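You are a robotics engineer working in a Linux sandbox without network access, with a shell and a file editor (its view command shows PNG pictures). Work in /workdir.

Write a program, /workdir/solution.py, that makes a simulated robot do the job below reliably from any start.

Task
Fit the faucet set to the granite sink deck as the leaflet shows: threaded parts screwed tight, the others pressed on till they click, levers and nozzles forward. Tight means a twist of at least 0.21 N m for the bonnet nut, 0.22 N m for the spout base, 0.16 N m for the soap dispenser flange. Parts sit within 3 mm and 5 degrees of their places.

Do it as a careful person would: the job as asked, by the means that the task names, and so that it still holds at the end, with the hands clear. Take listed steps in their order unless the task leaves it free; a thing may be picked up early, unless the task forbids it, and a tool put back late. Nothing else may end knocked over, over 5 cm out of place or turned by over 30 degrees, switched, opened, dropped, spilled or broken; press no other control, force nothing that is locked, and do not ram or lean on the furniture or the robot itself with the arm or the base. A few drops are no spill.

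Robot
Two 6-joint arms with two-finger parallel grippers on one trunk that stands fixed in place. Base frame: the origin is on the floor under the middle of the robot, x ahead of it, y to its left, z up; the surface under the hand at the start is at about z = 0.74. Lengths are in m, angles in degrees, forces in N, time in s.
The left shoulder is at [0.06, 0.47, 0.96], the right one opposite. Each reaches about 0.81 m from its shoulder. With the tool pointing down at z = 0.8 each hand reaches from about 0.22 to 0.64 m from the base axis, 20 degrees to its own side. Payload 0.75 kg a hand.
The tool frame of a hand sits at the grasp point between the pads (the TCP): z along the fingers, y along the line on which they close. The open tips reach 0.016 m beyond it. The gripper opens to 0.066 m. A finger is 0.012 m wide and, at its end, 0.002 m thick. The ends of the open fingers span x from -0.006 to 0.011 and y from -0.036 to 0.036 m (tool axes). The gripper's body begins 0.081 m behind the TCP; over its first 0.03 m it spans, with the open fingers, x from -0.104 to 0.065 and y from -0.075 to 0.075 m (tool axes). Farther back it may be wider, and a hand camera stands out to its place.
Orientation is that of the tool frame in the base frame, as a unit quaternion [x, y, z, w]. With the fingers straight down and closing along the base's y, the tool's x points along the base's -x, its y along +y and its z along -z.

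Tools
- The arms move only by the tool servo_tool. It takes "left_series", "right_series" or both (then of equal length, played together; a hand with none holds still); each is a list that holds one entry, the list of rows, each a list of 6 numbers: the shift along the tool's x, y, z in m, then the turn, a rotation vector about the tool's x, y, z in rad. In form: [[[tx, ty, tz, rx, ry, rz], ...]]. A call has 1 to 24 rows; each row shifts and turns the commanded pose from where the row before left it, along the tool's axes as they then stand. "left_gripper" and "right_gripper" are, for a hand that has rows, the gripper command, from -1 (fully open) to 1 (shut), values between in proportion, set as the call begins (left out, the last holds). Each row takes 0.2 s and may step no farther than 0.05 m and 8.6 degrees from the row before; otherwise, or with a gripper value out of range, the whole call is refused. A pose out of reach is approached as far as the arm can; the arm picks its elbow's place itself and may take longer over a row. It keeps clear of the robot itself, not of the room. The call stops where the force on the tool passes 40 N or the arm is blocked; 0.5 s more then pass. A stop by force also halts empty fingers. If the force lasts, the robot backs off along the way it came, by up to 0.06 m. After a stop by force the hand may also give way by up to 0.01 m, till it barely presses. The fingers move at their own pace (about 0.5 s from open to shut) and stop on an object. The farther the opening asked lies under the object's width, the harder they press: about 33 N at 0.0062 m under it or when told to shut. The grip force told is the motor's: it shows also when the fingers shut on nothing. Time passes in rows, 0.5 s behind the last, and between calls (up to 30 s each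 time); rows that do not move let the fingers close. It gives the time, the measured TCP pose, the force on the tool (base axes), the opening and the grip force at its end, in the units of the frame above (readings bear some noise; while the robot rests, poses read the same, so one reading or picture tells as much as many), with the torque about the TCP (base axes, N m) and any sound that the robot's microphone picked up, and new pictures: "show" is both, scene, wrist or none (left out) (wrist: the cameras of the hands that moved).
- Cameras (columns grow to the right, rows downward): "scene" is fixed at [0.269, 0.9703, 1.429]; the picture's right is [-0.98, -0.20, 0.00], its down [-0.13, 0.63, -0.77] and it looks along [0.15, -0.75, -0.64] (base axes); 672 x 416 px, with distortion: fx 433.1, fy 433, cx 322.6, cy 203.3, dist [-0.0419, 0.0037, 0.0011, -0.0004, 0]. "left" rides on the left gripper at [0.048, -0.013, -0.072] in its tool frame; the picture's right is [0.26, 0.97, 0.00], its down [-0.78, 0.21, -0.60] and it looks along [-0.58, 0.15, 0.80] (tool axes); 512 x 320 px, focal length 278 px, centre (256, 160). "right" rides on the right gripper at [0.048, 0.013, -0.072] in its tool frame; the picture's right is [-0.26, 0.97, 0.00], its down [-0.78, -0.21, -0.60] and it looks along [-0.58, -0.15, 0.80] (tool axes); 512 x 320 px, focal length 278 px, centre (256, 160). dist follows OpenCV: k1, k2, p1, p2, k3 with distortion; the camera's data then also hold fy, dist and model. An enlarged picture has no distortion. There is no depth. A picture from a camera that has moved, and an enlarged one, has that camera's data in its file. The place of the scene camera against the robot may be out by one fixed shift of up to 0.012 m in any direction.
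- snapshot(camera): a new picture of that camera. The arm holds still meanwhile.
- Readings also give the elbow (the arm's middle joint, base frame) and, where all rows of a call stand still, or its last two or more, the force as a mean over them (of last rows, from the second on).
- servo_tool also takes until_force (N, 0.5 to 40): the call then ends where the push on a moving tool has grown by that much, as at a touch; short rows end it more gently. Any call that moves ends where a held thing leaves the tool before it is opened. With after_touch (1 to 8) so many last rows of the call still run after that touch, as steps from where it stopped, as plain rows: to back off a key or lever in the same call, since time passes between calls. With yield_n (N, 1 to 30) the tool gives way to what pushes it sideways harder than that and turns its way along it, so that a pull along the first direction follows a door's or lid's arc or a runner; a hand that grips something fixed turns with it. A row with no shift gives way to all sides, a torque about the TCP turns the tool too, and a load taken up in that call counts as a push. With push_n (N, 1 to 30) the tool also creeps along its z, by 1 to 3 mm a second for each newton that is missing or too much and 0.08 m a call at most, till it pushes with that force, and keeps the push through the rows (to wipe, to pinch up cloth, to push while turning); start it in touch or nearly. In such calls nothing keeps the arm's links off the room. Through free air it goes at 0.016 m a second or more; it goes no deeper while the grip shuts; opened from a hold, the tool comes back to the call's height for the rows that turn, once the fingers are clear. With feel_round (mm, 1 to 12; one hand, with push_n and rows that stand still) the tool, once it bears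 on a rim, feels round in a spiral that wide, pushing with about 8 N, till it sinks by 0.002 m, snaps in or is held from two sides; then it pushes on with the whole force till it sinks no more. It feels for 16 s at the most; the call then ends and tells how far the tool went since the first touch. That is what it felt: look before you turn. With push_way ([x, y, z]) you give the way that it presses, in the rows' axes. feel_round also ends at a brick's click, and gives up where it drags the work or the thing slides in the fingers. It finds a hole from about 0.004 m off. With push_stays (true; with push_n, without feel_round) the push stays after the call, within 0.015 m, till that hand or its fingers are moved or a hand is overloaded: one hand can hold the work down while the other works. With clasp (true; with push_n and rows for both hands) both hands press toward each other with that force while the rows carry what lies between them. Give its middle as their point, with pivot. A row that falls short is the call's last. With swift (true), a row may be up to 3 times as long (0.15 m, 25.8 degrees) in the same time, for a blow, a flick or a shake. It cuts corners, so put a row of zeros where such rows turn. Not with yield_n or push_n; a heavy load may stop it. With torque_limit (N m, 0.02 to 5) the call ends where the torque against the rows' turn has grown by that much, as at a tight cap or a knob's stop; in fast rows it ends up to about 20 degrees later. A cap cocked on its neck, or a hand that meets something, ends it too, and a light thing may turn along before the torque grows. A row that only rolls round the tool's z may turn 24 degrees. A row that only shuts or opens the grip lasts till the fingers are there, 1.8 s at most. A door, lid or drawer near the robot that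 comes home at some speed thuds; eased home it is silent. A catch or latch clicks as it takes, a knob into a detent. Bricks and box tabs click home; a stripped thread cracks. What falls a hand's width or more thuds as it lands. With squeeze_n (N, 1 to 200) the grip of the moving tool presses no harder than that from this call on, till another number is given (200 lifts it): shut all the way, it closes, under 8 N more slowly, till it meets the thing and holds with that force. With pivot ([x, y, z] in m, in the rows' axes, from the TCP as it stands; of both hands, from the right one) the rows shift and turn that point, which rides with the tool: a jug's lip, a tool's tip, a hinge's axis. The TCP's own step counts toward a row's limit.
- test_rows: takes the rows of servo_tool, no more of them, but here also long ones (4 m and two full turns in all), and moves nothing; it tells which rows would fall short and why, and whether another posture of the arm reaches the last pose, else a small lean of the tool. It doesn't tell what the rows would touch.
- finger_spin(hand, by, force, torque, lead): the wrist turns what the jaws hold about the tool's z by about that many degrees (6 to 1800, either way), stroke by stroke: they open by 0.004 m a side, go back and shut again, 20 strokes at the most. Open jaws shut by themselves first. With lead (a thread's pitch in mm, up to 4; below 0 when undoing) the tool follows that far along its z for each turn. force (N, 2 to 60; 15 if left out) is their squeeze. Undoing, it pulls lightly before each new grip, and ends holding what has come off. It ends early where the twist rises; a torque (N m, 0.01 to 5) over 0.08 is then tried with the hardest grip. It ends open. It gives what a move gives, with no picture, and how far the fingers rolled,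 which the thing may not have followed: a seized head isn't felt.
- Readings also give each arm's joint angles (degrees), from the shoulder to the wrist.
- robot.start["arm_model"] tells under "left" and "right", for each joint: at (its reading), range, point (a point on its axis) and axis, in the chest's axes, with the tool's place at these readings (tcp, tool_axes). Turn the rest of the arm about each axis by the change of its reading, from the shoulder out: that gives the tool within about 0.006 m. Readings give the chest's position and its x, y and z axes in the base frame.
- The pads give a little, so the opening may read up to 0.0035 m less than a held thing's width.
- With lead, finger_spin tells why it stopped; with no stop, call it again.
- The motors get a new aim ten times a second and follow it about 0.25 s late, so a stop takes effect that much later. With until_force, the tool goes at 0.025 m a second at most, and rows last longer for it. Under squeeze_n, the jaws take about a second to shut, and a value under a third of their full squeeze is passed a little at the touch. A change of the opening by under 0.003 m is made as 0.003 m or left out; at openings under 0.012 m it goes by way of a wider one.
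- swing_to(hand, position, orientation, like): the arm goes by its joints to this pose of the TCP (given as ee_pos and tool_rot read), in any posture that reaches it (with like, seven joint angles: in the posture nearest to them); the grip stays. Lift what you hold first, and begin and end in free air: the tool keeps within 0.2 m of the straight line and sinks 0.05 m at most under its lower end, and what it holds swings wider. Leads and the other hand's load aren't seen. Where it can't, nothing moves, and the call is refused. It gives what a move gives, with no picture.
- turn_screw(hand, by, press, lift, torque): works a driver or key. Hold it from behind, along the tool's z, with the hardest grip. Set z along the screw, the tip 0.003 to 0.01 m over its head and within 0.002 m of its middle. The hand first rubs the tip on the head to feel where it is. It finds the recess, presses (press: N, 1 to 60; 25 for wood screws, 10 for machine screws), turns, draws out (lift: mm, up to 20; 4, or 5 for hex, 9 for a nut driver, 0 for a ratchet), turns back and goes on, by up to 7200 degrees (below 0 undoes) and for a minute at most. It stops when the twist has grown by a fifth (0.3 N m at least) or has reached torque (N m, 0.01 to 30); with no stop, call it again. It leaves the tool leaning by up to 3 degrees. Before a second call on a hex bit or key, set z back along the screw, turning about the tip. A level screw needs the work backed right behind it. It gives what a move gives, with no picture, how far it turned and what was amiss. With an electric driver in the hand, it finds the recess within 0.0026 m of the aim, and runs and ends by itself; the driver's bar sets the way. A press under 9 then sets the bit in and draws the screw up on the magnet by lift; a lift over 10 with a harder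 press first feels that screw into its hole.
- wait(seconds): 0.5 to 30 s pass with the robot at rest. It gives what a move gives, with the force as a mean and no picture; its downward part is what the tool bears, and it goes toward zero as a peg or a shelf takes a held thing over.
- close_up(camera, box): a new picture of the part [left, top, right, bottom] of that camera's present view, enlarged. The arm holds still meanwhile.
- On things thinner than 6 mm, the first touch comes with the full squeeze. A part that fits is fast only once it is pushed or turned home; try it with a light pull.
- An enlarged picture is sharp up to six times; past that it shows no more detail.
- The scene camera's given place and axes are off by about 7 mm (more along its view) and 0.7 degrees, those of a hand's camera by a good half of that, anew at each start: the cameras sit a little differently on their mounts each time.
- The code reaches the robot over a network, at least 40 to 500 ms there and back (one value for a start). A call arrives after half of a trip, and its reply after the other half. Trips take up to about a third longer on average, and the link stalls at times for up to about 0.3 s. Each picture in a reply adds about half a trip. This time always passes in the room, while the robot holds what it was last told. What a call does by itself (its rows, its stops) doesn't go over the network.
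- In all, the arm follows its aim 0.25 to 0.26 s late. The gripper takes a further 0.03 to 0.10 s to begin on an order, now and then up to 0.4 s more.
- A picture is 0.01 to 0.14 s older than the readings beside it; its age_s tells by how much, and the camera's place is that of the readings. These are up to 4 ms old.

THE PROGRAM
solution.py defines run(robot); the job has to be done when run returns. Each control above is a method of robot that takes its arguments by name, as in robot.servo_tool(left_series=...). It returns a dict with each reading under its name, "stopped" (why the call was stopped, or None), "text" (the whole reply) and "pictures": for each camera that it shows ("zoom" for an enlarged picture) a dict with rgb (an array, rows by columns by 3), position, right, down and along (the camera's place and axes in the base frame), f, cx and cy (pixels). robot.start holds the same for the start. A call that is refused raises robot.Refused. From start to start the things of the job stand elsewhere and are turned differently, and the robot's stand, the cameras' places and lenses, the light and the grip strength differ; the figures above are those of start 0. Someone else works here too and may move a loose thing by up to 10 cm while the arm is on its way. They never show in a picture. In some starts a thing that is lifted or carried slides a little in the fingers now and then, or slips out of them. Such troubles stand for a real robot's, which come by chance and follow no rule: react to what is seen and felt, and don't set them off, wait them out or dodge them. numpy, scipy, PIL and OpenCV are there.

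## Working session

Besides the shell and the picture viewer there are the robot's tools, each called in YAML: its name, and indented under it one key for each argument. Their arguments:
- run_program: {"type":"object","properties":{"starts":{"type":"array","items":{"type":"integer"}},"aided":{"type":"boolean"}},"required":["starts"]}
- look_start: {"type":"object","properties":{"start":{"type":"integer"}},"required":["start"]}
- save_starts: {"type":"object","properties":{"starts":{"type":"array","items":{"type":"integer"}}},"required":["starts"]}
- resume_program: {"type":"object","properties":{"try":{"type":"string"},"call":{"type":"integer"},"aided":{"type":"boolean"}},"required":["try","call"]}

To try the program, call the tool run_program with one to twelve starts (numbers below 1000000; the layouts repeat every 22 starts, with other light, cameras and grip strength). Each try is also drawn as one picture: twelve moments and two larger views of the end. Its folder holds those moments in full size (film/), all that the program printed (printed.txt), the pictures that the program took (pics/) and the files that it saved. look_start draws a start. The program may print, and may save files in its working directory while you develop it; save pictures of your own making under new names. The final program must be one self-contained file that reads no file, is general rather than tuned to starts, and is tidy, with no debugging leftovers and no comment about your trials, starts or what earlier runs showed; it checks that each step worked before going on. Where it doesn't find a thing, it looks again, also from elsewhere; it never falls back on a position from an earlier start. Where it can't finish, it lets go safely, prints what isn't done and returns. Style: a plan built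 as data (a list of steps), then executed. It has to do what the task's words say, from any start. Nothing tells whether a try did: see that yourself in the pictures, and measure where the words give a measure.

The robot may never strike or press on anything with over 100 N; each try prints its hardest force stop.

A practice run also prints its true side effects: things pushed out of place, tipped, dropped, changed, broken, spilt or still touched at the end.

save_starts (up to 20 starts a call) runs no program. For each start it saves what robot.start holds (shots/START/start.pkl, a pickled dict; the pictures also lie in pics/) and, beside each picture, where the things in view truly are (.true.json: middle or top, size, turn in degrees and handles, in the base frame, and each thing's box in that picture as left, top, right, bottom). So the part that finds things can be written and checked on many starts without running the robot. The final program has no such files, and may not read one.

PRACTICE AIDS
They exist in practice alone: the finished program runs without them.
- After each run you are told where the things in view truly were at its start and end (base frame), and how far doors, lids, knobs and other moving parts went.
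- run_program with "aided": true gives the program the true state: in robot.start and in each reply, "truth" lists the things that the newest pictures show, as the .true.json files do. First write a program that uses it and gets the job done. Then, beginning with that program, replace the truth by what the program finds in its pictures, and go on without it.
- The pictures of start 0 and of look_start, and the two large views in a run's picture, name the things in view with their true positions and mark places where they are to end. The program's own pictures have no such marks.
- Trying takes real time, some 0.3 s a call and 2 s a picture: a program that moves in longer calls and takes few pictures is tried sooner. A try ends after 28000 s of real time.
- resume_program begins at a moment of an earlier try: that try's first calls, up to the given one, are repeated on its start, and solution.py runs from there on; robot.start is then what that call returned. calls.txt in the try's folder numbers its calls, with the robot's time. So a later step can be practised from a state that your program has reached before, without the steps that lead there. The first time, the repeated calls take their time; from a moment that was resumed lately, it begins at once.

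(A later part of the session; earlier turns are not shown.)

```bash
cd /workdir; for d in runs/041_start2[269] runs/042_start{21,25,30,37,40,53,56,63} runs/039_start{2,5,0}; do echo -n "${d:5}: "; awk '/^STEP 17 /{p=1} /^STEP 18/{exit} p' $d/steps.txt | grep "check\|face" | awk '{if($1=="check")printf "C%s ",$6; else printf "f%s ",$3}'; echo -n " | levers "; awk '/^STEP 8 /{p=1} /^STEP 10/{exit} p' $d/steps.txt | grep "check\|face" | awk '{if($1=="check")printf "C%s ",$6; else printf "f%s ",$3}'; echo; done; awk '/^STEP 9 /{p=1} /TROUBLE/{if(p)exit} p' runs/042_start56/out.txt | sed -E 's/ T\[[^]]*\]//; s/\| *$//; s/ -> .*//' | cut -c1-160 | sed -n 8,48p; awk '$1=="1071"{p=1} $1=="1078"{exit} p' runs/042_start63/out.txt | cut -c1-150;  awk '$1=="982"{p=1} $1=="987"{exit} p' runs/042_start30/out.txt | cut -c1-150
```

```text
041_start22: C0.4  | levers C-0.8 C0.4 
041_start26: C0.5  | levers C-0.6 C-0.1 
041_start29: f2.0 C-0.1  | levers C-0.8 C2.0 
042_start21: C-0.4  | levers C2.1 C-2.7 
042_start25: C0.5  | levers C-0.5 C-0.2 
042_start30: C-0.4  | levers C0.2 C0.1 
042_start37: C0.7  | levers C-0.6 C0.3 
042_start40: C-0.2  | levers C-0.1 C-0.8 
042_start53: C1.4  | levers C-0.4 C0.5 
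042_start56: C-1.7  | levers C-0.2 C-13.8 C-26.4 C0.9 
042_start63: C0.7  | levers C-0.3 C0.8 
039_start2: f-1.4 C-0.7  | levers C-1.1 C0.2 
039_start5: C2.2  | levers C-0.4 C1.8 C1.8 
039_start0: C3.1 C3.1 C3.2 C3.1 C3.1 C3.2 C3.0 C3.1 C3.1 C3.2 C3.1 C3.0 C3.1 C3.1 fFailed('no C2.4 C2.9 f-1.2 C2.3  | levers C-0.4 C1.1 
827 t2089 l n5  at [308.5 142.7 788.4] err [1.6 -0.6 0.7] [0.2 -0.2 -0.1] F[2 -1 3] gap 42.9 
828 t2091 l n4  at [302.4 142.5 778.5] err [-0.3 -0.1 -0.0] [0.1 -0.1 -0.1] F[2 -1 3] gap 42.9 
829 t2092 l n4  at [300.8 142.0 772.7] err [0.5 -0.1 -0.4] [0.0 -0.2 -0.1] F[2 -1 2] gap 42.9 
830 t2094 l n2  at [300.3 141.8 772.5] err [0.0 -0.3 -0.6] [-0.3 0.0 0.3] F[5 -2 7] gap 28.9 
831 t2096 l n8  at [298.0 142.7 820.2] err [-2.3 0.6 -0.9] [-0.1 -0.0 -0.0] F[1 -1 -5] gap 28.9 
   fit hot lever 1.2 score 0.64 moved [0.2 -0.4 0.2] turned [-0.3 -0.6 0.2]
   fit hot lever 3.5 score 0.64 moved [0.2 -0.4 0.2] turned [-0.4 -0.6 0.2]
   fit hot lever 1 score 0.65 moved [0.2 -0.4 0.2] turned [-0.3 -0.5 0.2]
832 t2098 l n3  at [322.1 137.1 822.4] err [-166.0 66.6 -95.6] [6.1 10.7 -149.7] F[-6 6 1] gap 28.9 
833 t2103 l n24  at [486.9 70.0 916.7] err [-1.1 -0.5 -1.3] [-0.1 -0.1 -0.3] F[-8 9 -2] gap 28.9 
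   fit hot lever 1.2 score 0.61 moved [0.1 0.7 -0.1] turned [0.1 -0.5 0.4]
   fit hot lever 3.5 score 0.62 moved [0.2 0.7 -0.1] turned [0.1 -0.5 0.4]
   fit hot lever 1 score 0.60 moved [0.1 0.7 -0.1] turned [0.1 -0.4 0.2]
   fit deck+ 2 score 0.58 moved [0.8 1.0 -0.4] turned [0.1 0.0 -0.4]
835 t2107 l n8  at [503.0 42.0 913.5] err [-0.2 1.6 -2.0] [0.1 -0.0 -0.0] F[-10 12 -3] gap 28.9 
836 t2109 l n4  at [503.2 39.4 907.7] err [0.1 -1.0 0.3] [-0.2 -0.1 -0.0] F[2 -1 2] gap 28.9 
837 t2110 l n4  at [503.0 39.6 901.6] err [-0.2 -0.8 0.2] [-0.2 -0.1 -0.0] F[2 -3 2] gap 28.9 
838 t2111 l n3  at [502.7 39.7 896.9] err [-0.5 -0.7 -1.7] [-0.2 -0.1 -0.2] F[3 -2 2] gap 28.9 push 1 
839 t2113 l n4  at [501.9 40.8 890.0] err [-1.2 0.4 -3.9] [-0.0 -0.2 -0.3] F[4 -4 2] gap 28.9 push 1 
840 t2115 l n5  at [502.1 40.0 884.8] err [-1.0 -0.5 -2.1] [0.1 -0.1 -0.5] F[-1 1 1] gap 28.9 push 1 
  enter #840 calls 6 [-1.0 -0.5]
841 t2116 l n1  at [502.1 40.1 884.5] err [-1.0 -0.4 -2.4] [0.1 -0.1 -0.5] F[-1 1 1] gap 28.9 push 1 
   fit hot lever 1.2 score 0.63 moved [0.4 0.2 -0.0] turned [-0.2 -0.3 -0.1]
   fit hot lever 3.5 score 0.64 moved [0.4 0.2 -0.1] turned [-0.2 -0.4 -0.1]
   fit hot lever 1 score 0.63 moved [0.3 0.3 -0.0] turned [-0.2 -0.3 -0.2]
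842 t2117 l n4  at [502.6 41.1 879.9] err [0.5 1.1 -1.6] [0.2 -0.1 0.1] F[-5 7 2] gap 28.5 push 1 
843 t2119 l n4  at [503.8 40.3 879.8] err [1.7 0.3 2.8] [0.0 -0.5 0.1] F[1 -0 7] gap 28.5 push 2 
844 t2120 l n3  at [504.3 40.4 878.6] err [2.2 0.4 1.8] [-0.1 -0.7 0.1] F[3 -1 12] gap 27.4 push 6 
845 t2122 l n3  at [504.3 41.0 877.4] err [2.2 1.0 1.8] [-0.1 -0.8 -0.1] F[6 -3 17] gap 27.4 push 12 heard: snap
846 t2123 l n3  at [504.4 41.0 877.5] err [2.3 1.0 1.1] [-0.0 -0.3 -0.0] F[-6 10 -3] gap 27.4 
847 t2124 l n2  at [503.4 39.8 880.6] err [1.3 -0.2 4.2] [0.1 -0.3 0.0] F[-8 11 -1] gap 43.3 
848 t2126 l n7  at [488.3 39.8 908.8] err [0.5 -0.8 0.5] [-0.1 -0.3 0.1] F[10 -11 -0] gap 43.3 
849 t2128 l n4  at [456.3 26.0 934.6] err [-1.0 -0.6 -3.7] [0.3 0.1 -0.2] F[-0 1 -4] gap 66.1 
   fit deck+ 2 score 0.48 moved [0.2 0.1 -0.0] turned [-0.1 0.0 0.2]
   fit hot lever 0.4 score 0.55 moved [2.1 6.2 0.7] turned [-0.4 -0.1 -13.7]
  check #850 h 0.8 turn -13.8 lean 0
851 t2132 l n7  at [464.4 63.3 910.3] err [-0.1 -1.9 1.3] [-0.0 -0.6 -0.1] F[8 -9 -1] gap 66.1 
   fit hot lever 3.5 score 0.55 moved [0.4 -0.5 -0.1] turned [-0.0 -0.0 0.2]
  grab #851 l cost 1 grip hot lever 14/9.0 tilt 25 at [482 52 862]
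852 t2133 l n3  at [489.2 48.3 909.7] err [-1.5 -1.0 -0.9] [-0.0 -0.1 -0.1] F[-8 7 -1] gap 42.9 
853 t2135 l n5  at [497.0 44.5 893.2] err [-0.6 -0.6 -0.1] [-0.3 -0.1 -0.2] F[-7 7 0] gap 42.9 
982 t2297 r n21  at [220.3 -550.0 1119.8] err [0.3 -0.0 -0.2] [-0.1 0.2 0.1] F[4 -1 4] T[-0.06 -0.16 0.01] gap 65.9 
983 t2302 l n19  at [667.9 442.5 832.4] err [1.2 4.1 4.3] [0.1 -0.2 0.3] F[-14 -2 1] T[0.09 -0.07 0.10] gap 65.6 
   fit sprayer 3.5 score 0.46 moved [-0.8 1.1 0.4] turned [0.4 -0.7 -0.7] -> [651.6 435.9 748.2]
  grab #983 l cost 19 grip sprayer 10/9.0 tilt 26 at [665 382 749] > [333 -52]
984 t2303 l n3  at [653.2 443.0 805.7] err [0.4 1.9 2.0] [0.1 -0.1 0.1] F[16 2 -3] T[0.00 0.19 -0.10] gap 27.5 
985 t2306 l n7  at [658.1 429.9 776.9] err [1.6 3.3 3.8] [0.3 -0.8 0.0] F[-5 -0 3] T[-0.02 0.21 -0.13] gap 27.5 
986 t2307 l n4  at [660.9 426.5 771.3] err [3.3 4.1 7.2] [0.2 -1.4 0.4] F[-7 1 6] T[0.10 0.16 -0.11] gap 27.2 
  TROUBLE #986 Lost('the fingers met something on their way to the sprayer') < fit mount grab grab
988 t2308 l n1  at [661.1 426.3 771.0] err [3.5 4.0 6.9] [0.2 -1.4 0.4] F[-9 1 6] T[0.05 0.16 -0.11] gap 27.2 
989 t2310 l n2  at [661.2 426.2 770.9] err [3.6 3.9 6.8] [0.2 -1.4 0.4] F[-8 1 5] T[0.07 0.16 -0.08] gap 27.2 
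990 t2312 l n7  at [651.8 436.9 793.0] err [-2.0 -0.4 -2.5] [0.1 -0.2 0.1] F[14 1 -4] T[0.02 -0.16 0.15] gap 27.5 
991 t2315 l n10  at [655.7 387.4 940.1] err [136.5 332.6 -64.5] [-49.5 61.5 98.1] F[13 -0 1] T[0.00 0.16 -0.07] gap 65.6 
992 t2321 l n24  at [519.5 55.6 1007.6] err [0.4 0.8 3.0] [-0.0 -0.5 0.1] F[1 -1 3] T[0.13 0.17 0.08] gap 65.6 
993 t2324 l n8  at [350.6 24.3 1013.5] err [-0.1 2.2 -1.5] [0.1 -0.1 0.3] F[4 -7 -0] T[0.15 0.12 0.16] gap 65.6 
994 t2327 l n12  at [396.0 148.1 976.5] err [77.9 -114.4 -25.8] [1.0 -42.1 -130.4] F[2 -2 -3] T[-0.07 -0.14 -0.09] gap 65.6 
995 t2333 l n24  at [317.7 264.2 1001.9] err [-0.4 1.7 -0.4] [0.3 -0.2 0.2] F[1 -1 -4] T[-0.05 -0.23 0.02] gap 65.6 
996 t2335 l n8  at [492.6 316.8 1000.6] err [-1.9 3.7 -1.6] [0.1 -0.3 -0.1] F[-11 1 -3] T[0.04 -0.20 0.10] gap 65.6 
997 t2338 l n10  at [570.9 499.2 1004.9] err [-0.7 3.7 1.5] [0.1 -0.2 0.0] F[10 3 1] T[0.04 0.19 -0.09] gap 65.6 
998 t2342 l n16  at [426.3 65.0 1002.5] err [-0.7 2.2 -0.2] [-0.2 -0.6 0.2] F[-2 2 1] T[-0.08 -0.01 -0.04] gap 65.6 
999 t2346 l n13  at [378.0 353.3 1019.0] err [-1.6 1.5 -0.4] [0.2 0.0 0.2] F[7 2 -0] T[-0.01 0.12 -0.16] gap 65.6 
1000 t2350 l n15  at [360.8 600.5 1019.0] err [-3.3 1.2 -1.9] [-0.1 -0.2 -0.1] F[4 4 1] T[-0.07 0.04 -0.20] gap 65.6 
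1001 t2352 l n5  at [329.9 656.3 1020.2] err [-1.4 0.2 -1.3] [-0.0 -0.3 0.1] F[-2 -5 -1] T[0.07 0.00 0.19] gap 65.6 
1002 t2356 l n14  at [606.2 514.9 995.7] err [-2.6 2.9 0.2] [-0.0 -0.3 -0.1] F[-8 -2 -1] T[-0.07 0.19 -0.09] gap 65.6 
1003 t2358 l n5  at [619.1 523.3 1000.8] err [-1.3 3.1 1.4] [0.0 -0.2 0.3] F[9 2 0] T[-0.12 0.18 -0.05] gap 65.6 
1004 t2361 l n12  at [627.3 181.0 997.4] err [-0.8 2.3 -0.7] [-0.1 -0.5 0.1] F[-12 5 -4] T[-0.10 -0.20 -0.01] gap 65.6 
1005 t2364 l n7  at [640.9 118.7 999.2] err [1.0 1.8 3.2] [-0.2 -0.9 0.1] F[-5 2 1] T[0.14 0.19 -0.08] gap 65.6 
1006 t2369 l n24  at [220.5 550.6 1119.4] err [0.5 0.6 -0.6] [0.1 -0.3 0.3] F[4 1 3] T[0.07 -0.21 0.00] gap 65.6 
1007 t2375 r n23  at [354.4 -375.6 998.2] err [-0.2 -0.1 1.1] [-0.1 0.3 0.0] F[1 0 4] T[-0.05 0.16 -0.13] gap 65.9 
1008 t2378 r n12  at [322.1 -92.0 1019.9] err [-2.3 -1.6 0.6] [-0.2 0.2 0.1] F[-2 -7 -1] T[0.00 0.05 -0.03] gap 65.9 
1009 t2381 r n8  at [496.6 -76.3 1002.7] err [-1.2 -3.1 -2.4] [-0.2 -0.0 0.1] F[-6 -7 -1] T[-0.20 0.07 -0.17] gap 65.9 
1010 t2383 r n7  at [565.5 -85.3 999.6] err [-0.4 -0.6 -0.5] [0.0 -0.1 0.1] F[-9 -10 -2] T[0.07 -0.16 0.16] gap 65.9 
1011 t2386 r n8  at [503.3 -188.4 1005.2] err [-2.7 -0.7 2.5] [0.0 -0.2 0.1] F[2 2 -3] T[0.06 -0.24 0.05] gap 65.9 
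1012 t2389 r n9  at [511.1 -406.8 1001.7] err [-1.6 0.5 -1.1] [0.0 -0.1 -0.1] F[8 4 1] T[-0.01 0.16 -0.12] gap 65.9 
1013 t2391 r n8  at [438.9 -437.1 1022.2] err [-0.7 -0.5 1.6] [0.3 0.0 -0.2] F[6 2 1] T[-0.04 0.12 -0.11] gap 65.9 
1014 t2395 r n13  at [495.1 -338.8 1010.5] err [110.1 -268.4 8.9] [-16.0 -59.4 100.8] F[-6 -3 -4] T[-0.01 -0.17 0.09] gap 65.9 
1015 t2401 r n24  at [386.1 -71.2 1002.2] err [1.1 -0.9 0.6] [0.1 -0.1 0.0] F[-9 -7 -3] T[0.06 -0.16 -0.05] gap 65.9 
1016 t2405 r n17  at [638.2 -305.0 1020.9] err [0.3 -1.1 2.2] [0.0 -0.3 0.1] F[13 0 1] T[-0.06 0.09 0.21] gap 65.9 
1017 t2407 r n6  at [681.5 -403.3 997.6] err [-1.3 0.3 -0.2] [0.2 -0.1 -0.1] F[-15 1 -3] T[0.07 -0.18 -0.15] gap 65.9 
1018 t2410 r n8  at [638.5 -267.1 1004.0] err [-0.1 -0.9 1.1] [0.4 -0.1 0.1] F[11 2 0] T[0.00 0.23 0.09] gap 65.9 
1019 t2413 r n12  at [337.8 -322.0 1002.6] err [-1.2 -1.6 0.9] [0.2 -0.0 0.0] F[6 2 0] T[-0.04 -0.16 -0.08] gap 65.9 
1020 t2416 r n11  at [330.2 -406.4 1013.7] err [0.3 -0.8 1.4] [0.2 -0.1 -0.1] F[5 -2 2] T[0.05 0.11 0.21] gap 65.9 
FIND #1020 26 missing [] 82 s
SNAP 18_1020 1020
STEP 18 sprayer #1020 t2416
1021 t2448 r n2  at [325.9 -410.9 1018.7] err [105.9 139.1 -101.3] [56.8 18.8 -118.5] F[-4 3 -3] T[-0.03 -0.12 -0.18] gap 65.9 
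1022 t2453 r n24  at [219.6 -551.3 1118.8] err [-0.4 -1.3 -1.2] [0.4 0.4 -0.1] F[-3 2 -6] T[-0.02 -0.22 -0.02] gap 65.9 
1023 t2458 l n19  at [666.4 441.7 830.6] err [0.5 2.9 2.1] [0.1 -0.4 0.1] F[-13 -1 1] T[0.02 0.19 -0.12] gap 65.6 
   fit sprayer 3.5 score 0.42 moved [0.0 0.1 -0.0] turned [-0.8 0.6 -0.9] -> [651.9 435.2 747.4]
  grab #1023 l cost 19 grip sprayer 10/9.0 tilt 27 at [665 381 749] > [370 73]
1024 t2460 l n3  at [655.6 444.1 803.7] err [0.5 2.5 1.1] [0.2 -0.1 0.1] F[16 2 -3] T[0.03 0.17 -0.14] gap 27.5 
1025 t2462 l n7  at [658.6 429.4 774.8] err [0.9 2.9 2.5] [0.1 -0.1 -0.1] F[-13 -1 3] T[0.02 0.19 -0.13] gap 27.5 
1026 t2464 l n4  at [661.6 423.0 765.6] err [3.2 0.9 2.3] [-0.0 -1.0 0.3] F[3 1 4] T[0.09 0.41 -0.20] gap 27.2 
1027 t2465 l n4  at [663.0 422.7 764.2] err [4.1 3.3 6.2] [-0.3 -1.8 1.1] F[15 4 9] T[0.10 0.50 -0.20] gap 26.9 
  TROUBLE #1027 Lost('the fingers met something on their way to the sprayer') < fit mount grab grab
1029 t2467 l n1  at [663.0 422.7 764.3] err [4.1 3.3 6.3] [-0.3 -1.9 1.0] F[11 3 8] T[0.07 0.45 -0.20] gap 26.6 
1030 t2468 l n2  at [663.0 422.7 764.3] err [4.1 3.3 6.3] [-0.3 -1.9 1.0] F[11 3 8] T[0.08 0.51 -0.20] gap 26.6 
1031 t2470 l n7  at [653.2 433.3 787.1] err [-3.0 -1.6 -2.1] [-0.2 -0.3 0.3] F[15 1 -4] T[0.00 -0.16 0.16] gap 27.5 
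1032 t2472 l n4  at [658.1 436.9 880.5] err [96.5 308.3 -118.0] [-49.8 30.8 101.2] F[1 -0 -3] T[-0.03 -0.17 0.07] gap 65.6 
1033 t2478 l n24  at [563.2 130.7 989.6] err [1.6 2.1 -8.9] [0.3 0.1 0.1] F[5 -4 2] T[-0.01 0.09 0.04] gap 65.6 
1034 t2482 l n16  at [570.8 579.4 1003.2] err [-5.2 2.2 1.6] [0.0 -0.1 0.3] F[9 0 -0] T[-0.03 -0.19 -0.10] gap 65.6 
1035 t2486 l n14  at [601.0 383.9 1001.6] err [-0.5 2.9 1.0] [0.0 -0.1 0.1] F[10 -3 1] T[0.08 0.19 0.09] gap 65.6 
1036 t2490 l n13  at [444.2 47.9 1011.9] err [2.0 2.9 1.3] [0.0 -0.3 0.4] F[0 -0 3] T[0.08 0.09 0.15] gap 65.6 
1037 t2492 l n10  at [352.4 271.5 1026.9] err [0.6 0.4 -1.8] [0.2 -0.2 0.3] F[4 -5 -1] T[-0.16 0.07 -0.15] gap 65.6 
1038 t2494 l n2  at [353.0 287.9 1019.1] err [21.8 -26.1 20.6] [44.3 2.3 -137.1] F[-2 5 -0] T[-0.11 -0.07 -0.20] gap 65.6 
1039 t2500 l n24  at [330.9 315.0 998.2] err [-0.3 1.0 -0.3] [0.0 -0.2 0.4] F[-6 2 -2] T[-0.01 -0.14 0.02] gap 65.6 
1040 t2504 l n20  at [338.7 613.2 1036.9] err [-3.6 -0.3 0.5] [0.1 -0.3 0.2] F[-3 -4 -1] T[0.18 -0.01 0.14] gap 65.6 
1041 t2508 l n14  at [611.1 315.0 1026.9] err [-1.5 2.5 1.4] [0.1 -0.3 0.1] F[-8 0 -1] T[0.04 0.10 -0.20] gap 65.6 
1042 t2512 l n11  at [471.9 79.5 1003.3] err [0.5 0.8 2.2] [-0.0 -0.3 0.3] F[-8 5 -2] T[-0.07 -0.03 0.09] gap 65.6 
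1043 t2515 l n12  at [633.2 145.1 1031.5] err [0.8 3.2 -1.8] [0.0 -0.0 0.4] F[2 -1 2] T[0.12 0.11 -0.17] gap 65.6 
1044 t2519 l n14  at [636.2 525.2 999.2] err [0.4 2.5 2.3] [0.1 -0.3 0.3] F[1 -0 -4] T[0.01 -0.22 0.07] gap 65.6 
1045 t2524 l n19  at [289.4 147.9 998.3] err [1.3 0.3 -2.1] [0.1 -0.1 0.3] F[5 -4 0] T[0.07 0.19 -0.08] gap 65.6 
1046 t2528 l n16  at [411.2 595.8 1029.8] err [-3.0 3.0 -0.1] [0.1 -0.3 0.5] F[6 3 0] T[0.07 0.04 -0.01] gap 65.6 
1047 t2530 l n7  at [400.1 545.1 1056.9] err [180.1 -4.9 -63.1] [-62.0 -13.4 113.8] F[1 0 -4] T[0.05 -0.09 0.16] gap 65.6 
1048 t2536 l n24  at [216.6 550.8 1119.3] err [-3.4 0.8 -0.7] [0.0 -0.1 0.5] F[1 1 -4] T[0.03 -0.20 0.00] gap 65.6 
1049 t2539 r n10  at [357.7 -430.8 1001.7] err [-2.1 -3.4 -1.4] [0.1 0.3 -0.1] F[-7 -1 -1] T[-0.07 0.21 0.06] gap 65.9 
1050 t2542 r n13  at [349.5 -106.8 1000.9] err [-1.9 -2.5 -1.5] [0.1 0.1 -0.3] F[-9 -9 -4] T[0.10 -0.21 -0.04] gap 65.9 
1051 t2545 r n8  at [467.8 -259.8 1001.2] err [0.0 1.1 -0.7] [0.0 0.1 0.0] F[-13 -6 -4] T[0.12 -0.21 -0.05] gap 65.9 
1052 t2548 r n11  at [262.2 -140.6 1002.6] err [-1.9 -3.1 3.2] [0.4 0.2 -0.1] F[5 10 2] T[-0.12 0.13 -0.07] gap 65.9 
1053 t2552 r n12  at [312.0 -431.6 999.5] err [-1.5 -0.0 0.7] [0.2 0.2 -0.2] F[6 3 2] T[-0.04 0.22 -0.12] gap 65.9 
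1054 t2556 r n18  at [459.4 -75.0 1018.3] err [-1.5 -2.0 -0.1] [0.2 0.2 -0.1] F[-4 -7 -0] T[-0.11 0.07 -0.20] gap 65.9 
1055 t2559 r n11  at [618.7 -280.3 998.7] err [-3.0 0.1 1.9] [0.2 -0.2 0.1] F[-10 -5 -3] T[0.04 -0.21 0.07] gap 65.9 
1056 t2562 r n9  at [621.7 -69.8 1001.7] err [-1.7 -2.5 2.2] [0.4 -0.3 0.1] F[-12 -9 -3] T[0.03 -0.11 0.00] gap 65.9 
1057 t2565 r n9  at [448.7 -53.9 999.3] err [-1.3 -1.8 2.7] [-0.1 0.2 0.1] F[3 4 -2] T[0.17 -0.03 0.13] gap 65.9 
1058 t2569 r n14  at [412.7 -410.8 1008.3] err [-0.6 -0.6 2.6] [0.0 -0.0 0.1] F[5 4 1] T[-0.10 0.10 -0.22] gap 65.9 
1059 t2574 r n19  at [508.4 -390.8 992.2] err [-74.4 -40.0 -7.8] [-30.2 -45.9 96.8] F[-9 -3 -3] T[0.00 -0.17 0.08] gap 65.9 
1060 t2579 r n24  at [581.6 -353.1 1000.8] err [-1.2 -2.2 0.8] [-0.0 -0.1 0.1] F[-7 -0 -1] T[-0.11 0.10 0.08] gap 65.9 
1061 t2582 r n10  at [599.6 -162.5 1036.8] err [0.8 -3.2 0.0] [0.1 0.1 0.2] F[13 3 0] T[-0.06 0.07 0.17] gap 65.9 
1062 t2586 r n15  at [690.8 -464.8 995.1] err [0.6 -1.4 -1.3] [0.1 0.0 0.0] F[-12 0 -3] T[0.08 0.02 0.00] gap 65.9 
FIND #1062 26 missing [] 79 s
  MOVED stand [503 372 755] by 8 lean 0
  MOVED spout [535 380 844] by 5 lean 4
SNAP 18_1062 1062
STEP 18 sprayer #1062 t2586
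1063 t2622 r n24  at [219.3 -550.7 1122.1] err [-0.7 -0.7 2.1] [0.2 0.1 -0.2] F[4 -2 4] T[-0.05 -0.17 -0.02] gap 65.9 
1064 t2626 l n18  at [653.7 436.2 831.2] err [1.0 2.8 3.3] [0.1 -0.3 0.3] F[-12 -2 1] T[0.02 0.10 -0.04] gap 65.6 
   fit sprayer 3.5 score 0.43 moved [0.4 -0.2 -0.7] turned [-0.4 -0.1 -0.7] -> [653.2 434.9 746.6]
  grab #1064 l cost 21 grip sprayer 10/9.0 tilt 31 at [666 380 748] > [327 -52]
1065 t2628 l n3  at [654.2 448.7 802.7] err [1.0 3.8 3.1] [0.4 -0.2 0.4] F[-12 -2 2] T[0.03 0.15 -0.11] gap 27.5 
1066 t2630 l n7  at [658.7 430.5 772.5] err [1.2 2.8 1.9] [-0.1 -0.3 0.3] F[-12 -1 3] T[-0.01 0.16 -0.14] gap 27.5 
1067 t2632 l n4  at [659.3 421.7 764.2] err [0.5 -0.9 2.2] [0.0 -0.5 0.1] F[-9 -1 3] T[-0.10 0.13 -0.11] gap 27.5 
1068 t2633 l n4  at [660.6 420.4 758.2] err [1.0 0.8 1.3] [0.2 -0.6 0.2] F[-9 -1 3] T[-0.06 0.14 -0.14] gap 27.5 
1069 t2635 l n2  at [660.6 420.1 758.0] err [1.1 0.5 1.1] [0.1 -0.6 0.3] F[-10 -1 4] T[0.01 0.05 -0.14] gap 18.9 
1070 t2637 l n8  at [656.0 420.1 799.4] err [-3.5 0.5 -5.5] [-0.0 0.2 0.2] F[3 0 -5] T[0.03 -0.17 0.15] gap 18.9 
   fit sprayer 1.2 score 0.57 moved [-0.7 0.1 -0.1] turned [0.1 0.1 0.0] -> [19.2 0.2 1.1]
   fit sprayer 3.5 score 0.57 moved [-0.8 0.1 -0.1] turned [0.2 0.1 -0.0] -> [19.2 0.2 1.1]
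   fit sprayer 1 score 0.55 moved [-0.9 0.0 -0.4] turned [1.6 -0.2 -0.6] -> [19.2 0.2 1.2]
1071 t2641 l n12  at [589.6 187.7 937.1] err [248.6 248.1 144.1] [8.1 14.3 -24.5] F[8 -3 -3] T[-0.03 -0.01 0.01] gap 18.9 
1072 t2647 l n24  at [341.7 -61.4 791.9] err [0.6 -1.0 -1.1] [0.0 -0.2 -0.3] F[0 -1 2] T[0.21 0.11 0.08] gap 18.9 
1073 t2648 l n4  at [342.5 -58.6 774.5] err [1.4 1.8 -3.5] [0.6 -0.1 0.1] F[-2 5 2] T[0.18 0.13 0.09] gap 18.9 
1074 t2650 l n4  at [342.0 -57.6 766.2] err [1.0 2.8 -1.8] [0.8 -0.0 0.1] F[-3 7 2] T[0.21 0.10 0.10] gap 18.9 
1075 t2652 l n4  at [342.5 -60.1 764.6] err [1.5 0.3 2.6] [0.5 -0.1 0.4] F[-3 8 3] T[0.10 0.06 0.07] gap 18.9 
1076 t2653 l n2  at [342.5 -62.1 764.8] err [1.5 -1.7 2.7] [0.1 -0.2 0.1] F[-2 5 3] T[0.15 0.01 0.10] gap 27.8 
1077 t2655 l n7  at [326.6 -53.6 794.6] err [1.5 -1.9 2.6] [-0.1 -0.3 0.6] F[4 -9 -5] T[-0.20 -0.07 -0.11] gap 27.8 
1078 t2679 l n9  at [466.3 142.9 927.5] err [246.3 -407.1 -192.5] [5.8 -26.3 -17.1] F[6 -7 -2] T[-0.10 -0.15 -0.08] gap 27.8 
1079 t2685 l n24  at [218.0 550.7 1119.9] err [-2.0 0.7 -0.1] [0.3 -0.2 0.2] F[4 2 3] T[0.14 -0.13 0.06] gap 27.8 
1080 t2686 r n2  at [256.9 -538.8 1110.0] err [-141.4 -415.4 297.2] [-33.8 20.8 -133.5] F[-4 1 -5] T[0.01 0.23 -0.02] gap 65.9 
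1081 t2692 r n24  at [397.2 -121.6 811.7] err [-1.1 1.8 -1.1] [-0.1 -0.1 -0.1] F[-6 -4 2] T[0.02 -0.07 -0.09] gap 65.9 
   fit sprayer 3.5 score 0.44 moved [-0.7 2.2 -1.4] turned [-1.8 1.6 0.3] -> [328.0 -50.1 751.0]
  grab #1081 r cost 12 grip sprayer 34/9.0 tilt 30 at [373 -84 752]
1082 t2694 r n4  at [380.7 -87.2 790.6] err [-1.4 -0.1 -0.8] [0.2 -0.0 0.1] F[-7 -6 2] T[-0.05 0.02 0.07] gap 40.0 
1083 t2696 r n5  at [376.1 -80.5 775.7] err [0.9 0.0 0.6] [0.3 -0.1 -0.1] F[2 1 3] T[-0.11 0.12 0.12] gap 40.0 
1084 t2697 r n4  at [370.2 -77.7 766.6] err [-1.2 -0.6 0.2] [0.3 -0.2 -0.1] F[2 1 2] T[-0.11 0.16 0.13] gap 40.0 
1085 t2699 r n4  at [367.6 -75.7 761.2] err [-1.6 -0.7 -0.1] [0.3 -0.0 -0.1] F[1 0 2] T[-0.15 0.16 0.10] gap 40.0 
1086 t2700 r n2  at [367.1 -75.4 761.0] err [-2.1 -0.4 -0.3] [0.2 0.0 -0.1] F[0 -1 6] T[-0.01 0.13 0.04] gap 25.0 
1087 t2703 r n9  at [364.7 -77.1 806.0] err [-4.5 -2.0 -3.3] [-0.4 0.8 0.1] F[-1 -1 -5] T[0.16 -0.15 -0.09] gap 25.0 
   fit sprayer 1.2 score 0.50 moved [-0.5 -0.1 -1.2] turned [-0.5 0.2 -0.8] -> [-35.8 0.8 30.9]
   fit sprayer 3.5 score 0.50 moved [-0.2 0.1 -1.9] turned [-1.1 0.1 -0.6] -> [-35.6 1.1 30.2]
   fit sprayer 1 score 0.50 moved [-0.5 -0.0 -1.3] turned [-0.8 0.2 -0.8] -> [-35.9 1.0 30.9]
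1088 t2704 r n1  at [383.4 -78.6 815.5] err [-181.4 -5.7 -84.0] [14.6 82.5 -27.2] F[-0 -1 -5] T[-0.01 0.21 0.00] gap 25.0 
1089 t2710 r n24  at [561.5 -72.8 900.2] err [-3.4 0.1 0.7] [-0.0 0.1 0.3] F[1 2 1] T[-0.04 -0.04 -0.19] gap 25.0 
   fit sprayer 1.2 score 0.49 moved [-0.1 0.0 -0.5] turned [-0.6 0.1 0.2] -> [-35.9 0.9 30.5]
   fit sprayer 3.5 score 0.47 moved [-0.3 0.1 -0.5] turned [-0.7 0.1 0.3] -> [-36.0 1.0 30.6]
   fit sprayer 1 score 0.48 moved [0.0 0.1 -0.9] turned [-1.3 0.2 0.7] -> [-35.7 1.1 30.4]
   fit deck+ 2 score 0.55 moved [0.5 0.2 0.7] turned [0.0 0.0 -0.0] -> [0.4 0.3 0.8]
1091 t2714 r n8  at [531.6 -65.7 896.3] err [-1.4 -0.3 -1.7] [-0.2 0.1 -0.1] F[7 7 -5] T[0.13 0.16 0.13] gap 25.0 
1092 t2716 r n4  at [531.0 -66.1 890.7] err [-2.0 -0.6 0.6] [-0.2 0.1 -0.1] F[1 1 2] T[0.06 0.14 0.08] gap 25.0 
1093 t2718 r n4  at [530.4 -66.2 880.0] err [-2.6 -0.7 -4.1] [-0.6 0.5 0.0] F[-3 -3 2] T[0.03 0.03 -0.05] gap 25.0 
1094 t2719 r n5  at [533.2 -65.9 875.1] err [0.2 -0.4 -1.9] [-0.6 0.4 0.1] F[-4 -4 2] T[-0.03 -0.09 -0.17] gap 25.0 push 1 
1095 t2721 r n4  at [533.5 -65.2 870.3] err [0.5 0.3 -1.8] [-0.4 0.4 0.0] F[-4 -4 2] T[0.04 -0.02 -0.05] gap 25.0 push 1 
1096 t2723 r n4  at [533.7 -64.8 863.5] err [0.7 0.6 -3.8] [-0.4 0.4 0.1] F[-3 -3 2] T[0.02 0.04 -0.05] gap 25.0 push 1 
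  enter #1096 calls 6 [0.7 0.6]
1097 t2724 r n1  at [534.0 -64.6 863.7] err [1.0 0.8 -3.6] [-0.3 0.3 0.1] F[-2 -2 2] T[0.06 0.07 0.01] gap 25.0 push 1 
   fit sprayer 1.2 score 0.40 moved [-0.2 0.2 -0.4] turned [-0.3 0.2 0.5] -> [-35.9 0.9 30.4]
   fit sprayer 3.5 score 0.38 moved [-1.2 0.4 1.3] turned [-0.6 -1.8 1.9] -> [-37.8 0.1 30.4]
   fit sprayer 1 score 0.41 moved [0.1 0.7 -1.3] turned [-2.3 0.4 1.1] -> [-35.5 1.9 29.8]
1098 t2726 r n5  at [533.5 -65.1 858.6] err [-0.2 -0.3 -2.1] [-0.5 0.5 0.1] F[-0 -0 2] T[0.08 0.04 0.02] gap 25.0 push 2 
1099 t2727 r n4  at [533.4 -65.0 850.3] err [-0.3 -0.2 -5.4] [-0.5 0.5 0.2] F[0 -1 2] T[0.07 0.11 0.10] gap 25.0 push 3 
1100 t2729 r n5  at [534.4 -64.6 848.9] err [0.7 0.2 1.6] [-0.4 0.0 0.1] F[-3 -2 7] T[-0.13 -0.10 -0.20] gap 25.0 push 4 
1101 t2731 r n3  at [534.7 -64.6 848.7] err [0.9 0.3 2.8] [-0.4 -0.2 0.1] F[-2 -1 12] T[-0.04 0.18 0.13] gap 25.0 push 8 
1102 t2732 r n3  at [534.6 -64.5 848.6] err [0.9 0.4 2.9] [-0.8 -0.3 0.2] F[-1 -1 14] T[-0.12 -0.28 -0.09] gap 25.0 push 10 
1103 t2734 r n4  at [534.6 -64.7 849.1] err [0.9 0.2 1.5] [-0.3 -0.1 -0.1] F[3 4 -5] T[-0.07 0.00 0.05] gap 25.0 
1104 t2735 r n2  at [534.6 -64.8 849.4] err [0.9 0.1 1.8] [-0.3 -0.1 -0.1] F[4 4 -5] T[-0.01 -0.06 -0.06] gap 40.0 
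1105 t2738 r n9  at [496.4 -77.0 876.5] err [3.9 0.5 3.5] [0.0 -0.1 -0.2] F[6 7 -4] T[0.10 0.16 0.12] gap 40.0 
1106 t2739 r n4  at [499.3 -106.3 904.7] err [-0.8 0.2 1.8] [0.1 -0.1 -0.2] F[5 6 -4] T[-0.03 -0.13 -0.19] gap 65.9 
   fit deck+ 2 score 0.53 moved [0.5 -0.1 0.1] turned [0.0 0.0 0.0] -> [0.1 -0.0 0.4]
   fit sprayer 0.4 score 0.42 moved [1.5 1.0 -1.1] turned [-0.8 0.8 4.0] -> [541.6 -63.3 802.5]
  check #1107 h -1.2 turn 83.4 lean 1
1108 t2744 r n7  at [546.4 -145.7 954.3] err [-3.6 -36.4 15.9] [-57.9 -75.7 44.4] F[-6 -6 -1] T[0.09 -0.07 0.19] gap 65.9 
1109 t2749 r n24  at [550.2 -110.0 939.7] err [0.1 -0.7 1.4] [-0.0 -0.3 0.2] F[4 2 3] T[-0.13 0.15 0.13] gap 65.9 
   fit sprayer 3.5 score 0.49 moved [-1.8 0.6 -0.4] turned [0.0 -0.1 -4.0] -> [540.3 -62.6 802.2]
  grab #1109 r cost 3 grip sprayer 88/9.0 tilt 39 at [542 -69 858]
1110 t2751 r n3  at [544.1 -86.4 935.2] err [-0.3 -0.2 0.1] [-0.1 0.1 0.2] F[14 7 -0] T[-0.01 0.18 0.13] gap 42.9 
1111 t2753 r n5  at [544.0 -75.4 921.6] err [0.9 -1.2 1.2] [0.0 0.1 -0.0] F[-9 -6 0] T[-0.06 0.15 0.13] gap 42.9 
1112 t2754 r n4  at [541.9 -68.6 912.7] err [-0.6 -0.7 0.0] [-0.1 0.1 0.1] F[-10 -7 -0] T[-0.09 0.13 0.15] gap 42.9 
1113 t2756 r n4  at [540.8 -64.0 906.9] err [-1.3 0.2 -1.1] [-0.1 0.1 0.2] F[-12 -8 -0] T[-0.05 0.17 0.17] gap 42.9 
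1114 t2757 r n2  at [541.7 -62.9 907.1] err [-0.4 1.3 -0.9] [0.0 0.1 -0.3] F[-4 -4 2] T[-0.22 0.27 0.14] gap 27.5 
1115 t2763 r n24  at [538.1 -60.5 907.5] err [-0.5 1.2 -0.5] [0.1 -0.2 -0.0] F[-7 -9 -0] T[0.10 -0.09 0.12] gap 27.5 
   fit sprayer 1.2 score 0.49 moved [-1.0 -1.7 0.2] turned [0.3 -0.5 -1.7] -> [64.4 -2.8 82.1]
   fit sprayer 3.5 score 0.49 moved [-1.1 -1.8 0.1] turned [0.3 -0.6 -2.5] -> [64.3 -3.4 82.1]
   fit sprayer 1 score 0.50 moved [-1.0 -1.6 0.3] turned [0.2 -0.5 -1.4] -> [64.5 -2.6 82.1]
1117 t2766 r n4  at [538.4 -60.6 907.5] err [-0.3 1.1 -0.5] [0.1 -0.1 0.3] F[-6 -7 0] T[0.19 -0.03 0.12] gap 27.5 
   fit sprayer 1.2 score 0.50 moved [0.0 -0.0 0.2] turned [0.1 -0.1 -0.1] -> [64.3 -3.0 82.3]
   fit sprayer 3.5 score 0.50 moved [-0.0 -0.0 0.2] turned [0.1 -0.2 -0.1] -> [64.3 -3.0 82.4]
   fit sprayer 1 score 0.52 moved [0.0 -0.0 0.1] turned [0.1 -0.1 -0.2] -> [64.3 -3.0 82.3]
  face #1118 -1.4
1119 t2768 r n2  at [538.3 -60.3 907.5] err [-0.4 1.3 -0.5] [0.2 -0.1 0.2] F[-5 -6 0] T[0.09 -0.08 0.08] gap 42.6 
1120 t2770 r n7  at [517.4 -64.6 934.8] err [0.3 1.8 -0.4] [0.1 -0.2 0.2] F[8 8 -1] T[0.18 -0.02 0.09] gap 42.6 
1121 t2772 r n4  at [469.0 -61.0 965.8] err [-0.8 1.5 0.6] [0.2 0.1 0.1] F[7 8 -1] T[0.23 -0.06 0.09] gap 65.6 
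   fit deck+ 2 score 0.44 moved [-0.3 -0.1 -1.6] turned [0.0 0.0 -0.1] -> [-0.3 1.2 -1.5]
   fit sprayer 0.4 score 0.43 moved [0.9 0.2 0.2] turned [-0.2 0.7 -0.0] -> [541.1 -63.4 802.2]
  check #1122 h 0.1 turn -0.6 lean 1
SNAP 19_1122 1122
STEP 19 spout #1122 t2772
1123 t2775 r n1  at [484.6 -96.8 978.6] err [264.6 453.2 -141.4] [1.5 -38.1 11.4] F[7 7 -0] T[0.17 -0.09 0.12] gap 65.6 
1124 t2781 r n24  at [220.4 -550.0 1121.8] err [0.4 0.0 1.8] [-0.3 -0.1 -0.0] F[5 -1 3] T[-0.17 -0.16 -0.04] gap 65.6 
1125 t2785 l n18  at [534.1 244.9 999.7] err [-1.2 1.2 0.9] [0.2 -0.4 0.2] F[-11 6 -4] T[-0.06 0.08 -0.03] gap 65.9 
   fit spout 3.5 score 0.46 moved [-3.1 -0.1 -1.2] turned [-0.6 2.6 -0.8] -> [587.3 389.1 743.0]
1126 t2788 l n5  at [496.1 246.3 1001.7] err [-1.5 2.4 0.7] [0.1 -0.3 0.2] F[11 -6 2] T[0.14 0.16 0.03] gap 65.9 
   fit spout 3.5 score 0.51 moved [0.5 0.2 -0.7] turned [-0.3 0.1 0.2] -> [587.7 389.1 742.1]
  grab #1126 l cost 3 grip spout 72/12 tilt 35 at [533 380 842]
1127 t2790 l n7  at [524.2 294.5 990.7] err [-59.3 -123.9 117.5] [25.1 34.0 98.1] F[-10 3 -2] T[0.14 0.23 -0.01] gap 37.8 
1128 t2796 l n24  at [583.0 422.1 874.2] err [-0.5 3.6 1.0] [0.2 -0.2 -0.0] F[2 0 3] T[0.00 0.17 -0.10] gap 37.8 
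1129 t2798 l n7  at [586.2 402.8 847.1] err [0.8 3.6 1.8] [0.0 -0.5 0.1] F[0 0 2] T[-0.01 0.18 -0.14] gap 37.8 
1130 t2800 l n4  at [585.3 394.6 837.3] err [-0.7 1.1 0.2] [-0.1 -0.6 -0.0] F[1 1 3] T[0.00 0.14 -0.11] gap 37.8 
1131 t2802 l n4  at [585.5 389.5 831.1] err [-0.8 -0.6 -1.1] [0.2 -0.3 0.2] F[-2 -0 2] T[0.03 -0.03 -0.01] gap 37.8 
1132 t2803 l n2  at [585.5 389.5 830.6] err [-0.8 -0.6 -1.6] [0.2 -0.2 0.2] F[-5 -0 2] T[0.16 -0.15 0.07] gap 19.2 
1133 t2805 l n8  at [587.0 387.5 880.7] err [0.7 -2.6 0.5] [-0.2 -0.7 0.2] F[1 -0 -8] T[-0.01 -0.25 0.15] gap 19.2 
   fit spout 1.2 score 0.54 moved [-1.5 0.3 -1.5] turned [0.4 0.1 -0.2] -> [48.9 -0.5 71.9]
   fit spout 3.5 score 0.55 moved [-2.1 0.3 -1.9] turned [0.4 0.8 -0.4] -> [49.4 -0.7 70.7]
   fit spout 1 score 0.53 moved [-0.9 0.4 -1.8] turned [0.9 -0.0 0.4] -> [48.8 -0.6 72.2]
1134 t2809 l n10  at [568.1 312.1 929.5] err [54.4 140.9 -26.3] [0.2 -0.8 -4.4] F[12 -1 -3] T[-0.01 0.03 -0.08] gap 19.2 
1135 t2814 l n24  at [513.8 172.3 960.5] err [0.1 1.2 4.7] [0.0 -0.8 0.2] F[-8 4 -4] T[0.13 0.01 -0.13] gap 19.2 
   fit spout 1.2 score 0.48 moved [0.2 -0.0 -0.4] turned [0.0 0.1 -0.0] -> [49.2 -0.5 71.4]
   fit spout 3.5 score 0.49 moved [0.2 -0.1 -0.6] turned [-0.0 0.0 -0.1] -> [49.1 -0.5 71.2]
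   fit spout 1 score 0.50 moved [0.3 -0.1 -0.3] turned [0.0 0.1 0.1] -> [49.1 -0.5 71.5]
   fit deck+ 2 score 0.45 moved [-0.7 0.5 0.9] turned [-0.1 0.0 -0.3] -> [-1.6 1.8 1.3]
1137 t2821 l n16  at [498.2 93.0 961.7] err [1.1 0.8 5.2] [-0.4 -1.1 0.2] F[-8 6 -3] T[0.01 0.05 -0.14] gap 19.2 
1138 t2824 r n14  at [339.4 -359.9 1061.7] err [-0.6 0.1 1.7] [0.0 0.1 -0.2] F[1 -0 4] T[-0.07 0.20 0.07] gap 65.6 
1139 t2825 l n1  at [498.8 92.2 961.8] err [1.8 0.1 5.3] [-0.4 -1.3 0.2] F[-5 4 -3] T[0.04 0.01 -0.11] gap 19.2 
   fit deck+ 2 score 0.53 moved [0.3 -0.3 0.4] turned [-0.0 0.0 0.0] -> [0.2 -0.4 0.5]
1140 t2827 r n1  at [339.0 -359.3 1060.8] err [-1.0 0.7 0.8] [0.0 0.3 -0.1] F[0 -1 3] T[-0.08 0.16 0.06] gap 65.6 
   fit deck+ 2 score 0.45 moved [-1.0 -1.8 -0.2] turned [-0.0 0.0 0.1] -> [-1.1 -3.1 -0.0]
   fit spout 1.5 score 0.48 moved [0.3 -1.5 1.7] turned [-1.4 1.1 0.1] -> [50.8 -0.1 70.6]
  sighted #1141 [1.3 0.8 -0.2] hold [50.8 -0.1 70.6]
1142 t2832 r n14  at [219.6 -549.7 1119.9] err [-0.4 0.3 -0.1] [0.2 0.1 0.1] F[1 0 -5] T[-0.04 -0.20 0.07] gap 65.6 
1143 t2834 l n3  at [499.1 92.5 960.6] err [0.7 0.3 5.8] [-0.4 -1.0 0.1] F[-7 4 -3] T[0.04 -0.18 0.05] gap 19.2 
1144 t2836 l n4  at [498.4 93.2 948.5] err [0.0 1.0 1.7] [-0.4 -0.9 0.1] F[1 -1 -0] T[0.16 0.02 -0.14] gap 19.2 
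1145 t2837 l n4  at [499.2 92.2 942.1] err [0.9 -0.0 1.4] [-0.6 -1.0 0.1] F[1 -0 0] T[0.09 0.07 -0.17] gap 19.2 
1146 t2838 l n3  at [498.1 93.5 937.2] err [-0.2 1.3 -1.9] [-0.2 -0.6 0.1] F[1 0 -1] T[0.03 0.04 -0.05] gap 19.2 push 1 
1147 t2840 l n4  at [498.1 93.6 929.9] err [-0.2 1.4 -4.3] [0.0 -0.5 0.0] F[0 0 -0] T[0.13 0.04 -0.12] gap 19.2 push 2 
1148 t2842 l n5  at [498.7 93.2 923.0] err [0.3 0.9 -4.0] [0.2 -0.7 0.1] F[1 -0 0] T[0.12 0.06 -0.16] gap 19.2 push 3 
  enter #1148 calls 6 [0.3 0.9]
1149 t2843 l n1  at [498.7 93.2 922.5] err [0.3 0.9 -4.4] [0.2 -0.6 0.1] F[1 0 0] T[0.12 0.03 -0.13] gap 19.2 push 3 
   fit spout 1.2 score 0.46 moved [-0.4 -0.3 1.1] turned [-0.6 0.4 0.4] -> [50.5 1.0 70.6]
   fit spout 3.5 score 0.47 moved [-1.0 -0.0 2.4] turned [-0.4 1.2 0.5] -> [50.9 1.0 71.3]
   fit spout 1 score 0.42 moved [-4.4 1.5 2.1] turned [-2.4 -0.2 -4.2] -> [50.1 -0.1 70.7]
1150 t2845 l n5  at [497.8 93.5 914.0] err [-0.9 0.3 -5.5] [0.1 -0.5 -0.1] F[1 -1 1] T[0.06 -0.05 -0.19] gap 19.2 push 4 
1151 t2847 l n5  at [498.1 93.3 907.9] err [-0.6 0.1 -3.1] [0.1 -0.4 -0.2] F[0 -0 4] T[0.23 0.09 -0.18] gap 19.5 push 5 
1152 t2848 l n5  at [499.1 92.1 907.1] err [0.4 -1.1 2.2] [-0.7 -0.6 0.2] F[0 -0 12] T[0.20 0.11 -0.15] gap 19.5 push 8 
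1153 t2850 l n3  at [498.7 92.1 906.1] err [0.1 -1.0 2.0] [-0.6 -0.6 0.1] F[-1 1 18] T[0.12 0.03 -0.10] gap 19.2 push 14 heard: snap
1154 t2851 l n3  at [498.5 92.3 906.5] err [-0.1 -0.9 1.4] [-0.5 -0.6 0.2] F[-1 1 3] T[-0.09 0.10 -0.09] gap 19.2 
1155 t2852 l n2  at [499.8 92.1 906.8] err [1.1 -1.0 1.6] [-0.6 -0.9 0.4] F[5 -3 -0] T[0.09 0.13 -0.13] gap 38.4 
1156 t2855 l n9  at [492.8 122.7 940.5] err [-1.3 0.4 -5.0] [0.0 -0.4 0.1] F[8 -5 -2] T[-0.11 -0.12 0.14] gap 38.4 
1157 t2857 l n4  at [459.5 147.4 974.0] err [0.3 0.8 -1.5] [0.3 -0.4 0.0] F[7 -4 -1] T[-0.08 -0.16 0.14] gap 65.9 
   fit deck+ 2 score 0.40 moved [0.1 0.1 0.5] turned [-0.0 0.1 0.4] -> [-0.1 -4.3 1.1]
   fit spout 0.4 score 0.49 moved [1.7 -1.3 -0.9] turned [0.4 0.8 0.3] -> [497.8 91.0 819.8]
  check #1158 h -1.6 turn 0.1 lean 1
1159 t2860 l n2  at [459.2 147.8 974.2] err [-0.1 1.2 -1.3] [0.3 -0.4 0.0] F[6 -4 -1] T[-0.06 -0.12 0.15] gap 65.9 
1160 t2862 l n6  at [455.9 162.1 992.5] err [-1.0 0.9 -3.2] [0.5 -0.1 0.2] F[4 -3 -3] T[-0.13 -0.12 0.14] gap 65.9 
1161 t2866 l n17  at [218.5 549.4 1120.2] err [-1.5 -0.6 0.2] [0.2 -0.4 0.2] F[4 1 3] T[0.04 -0.22 -0.01] gap 65.9 
LEFT [] #1161 t 2866 cpu 463 real 4159 MB 375
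```

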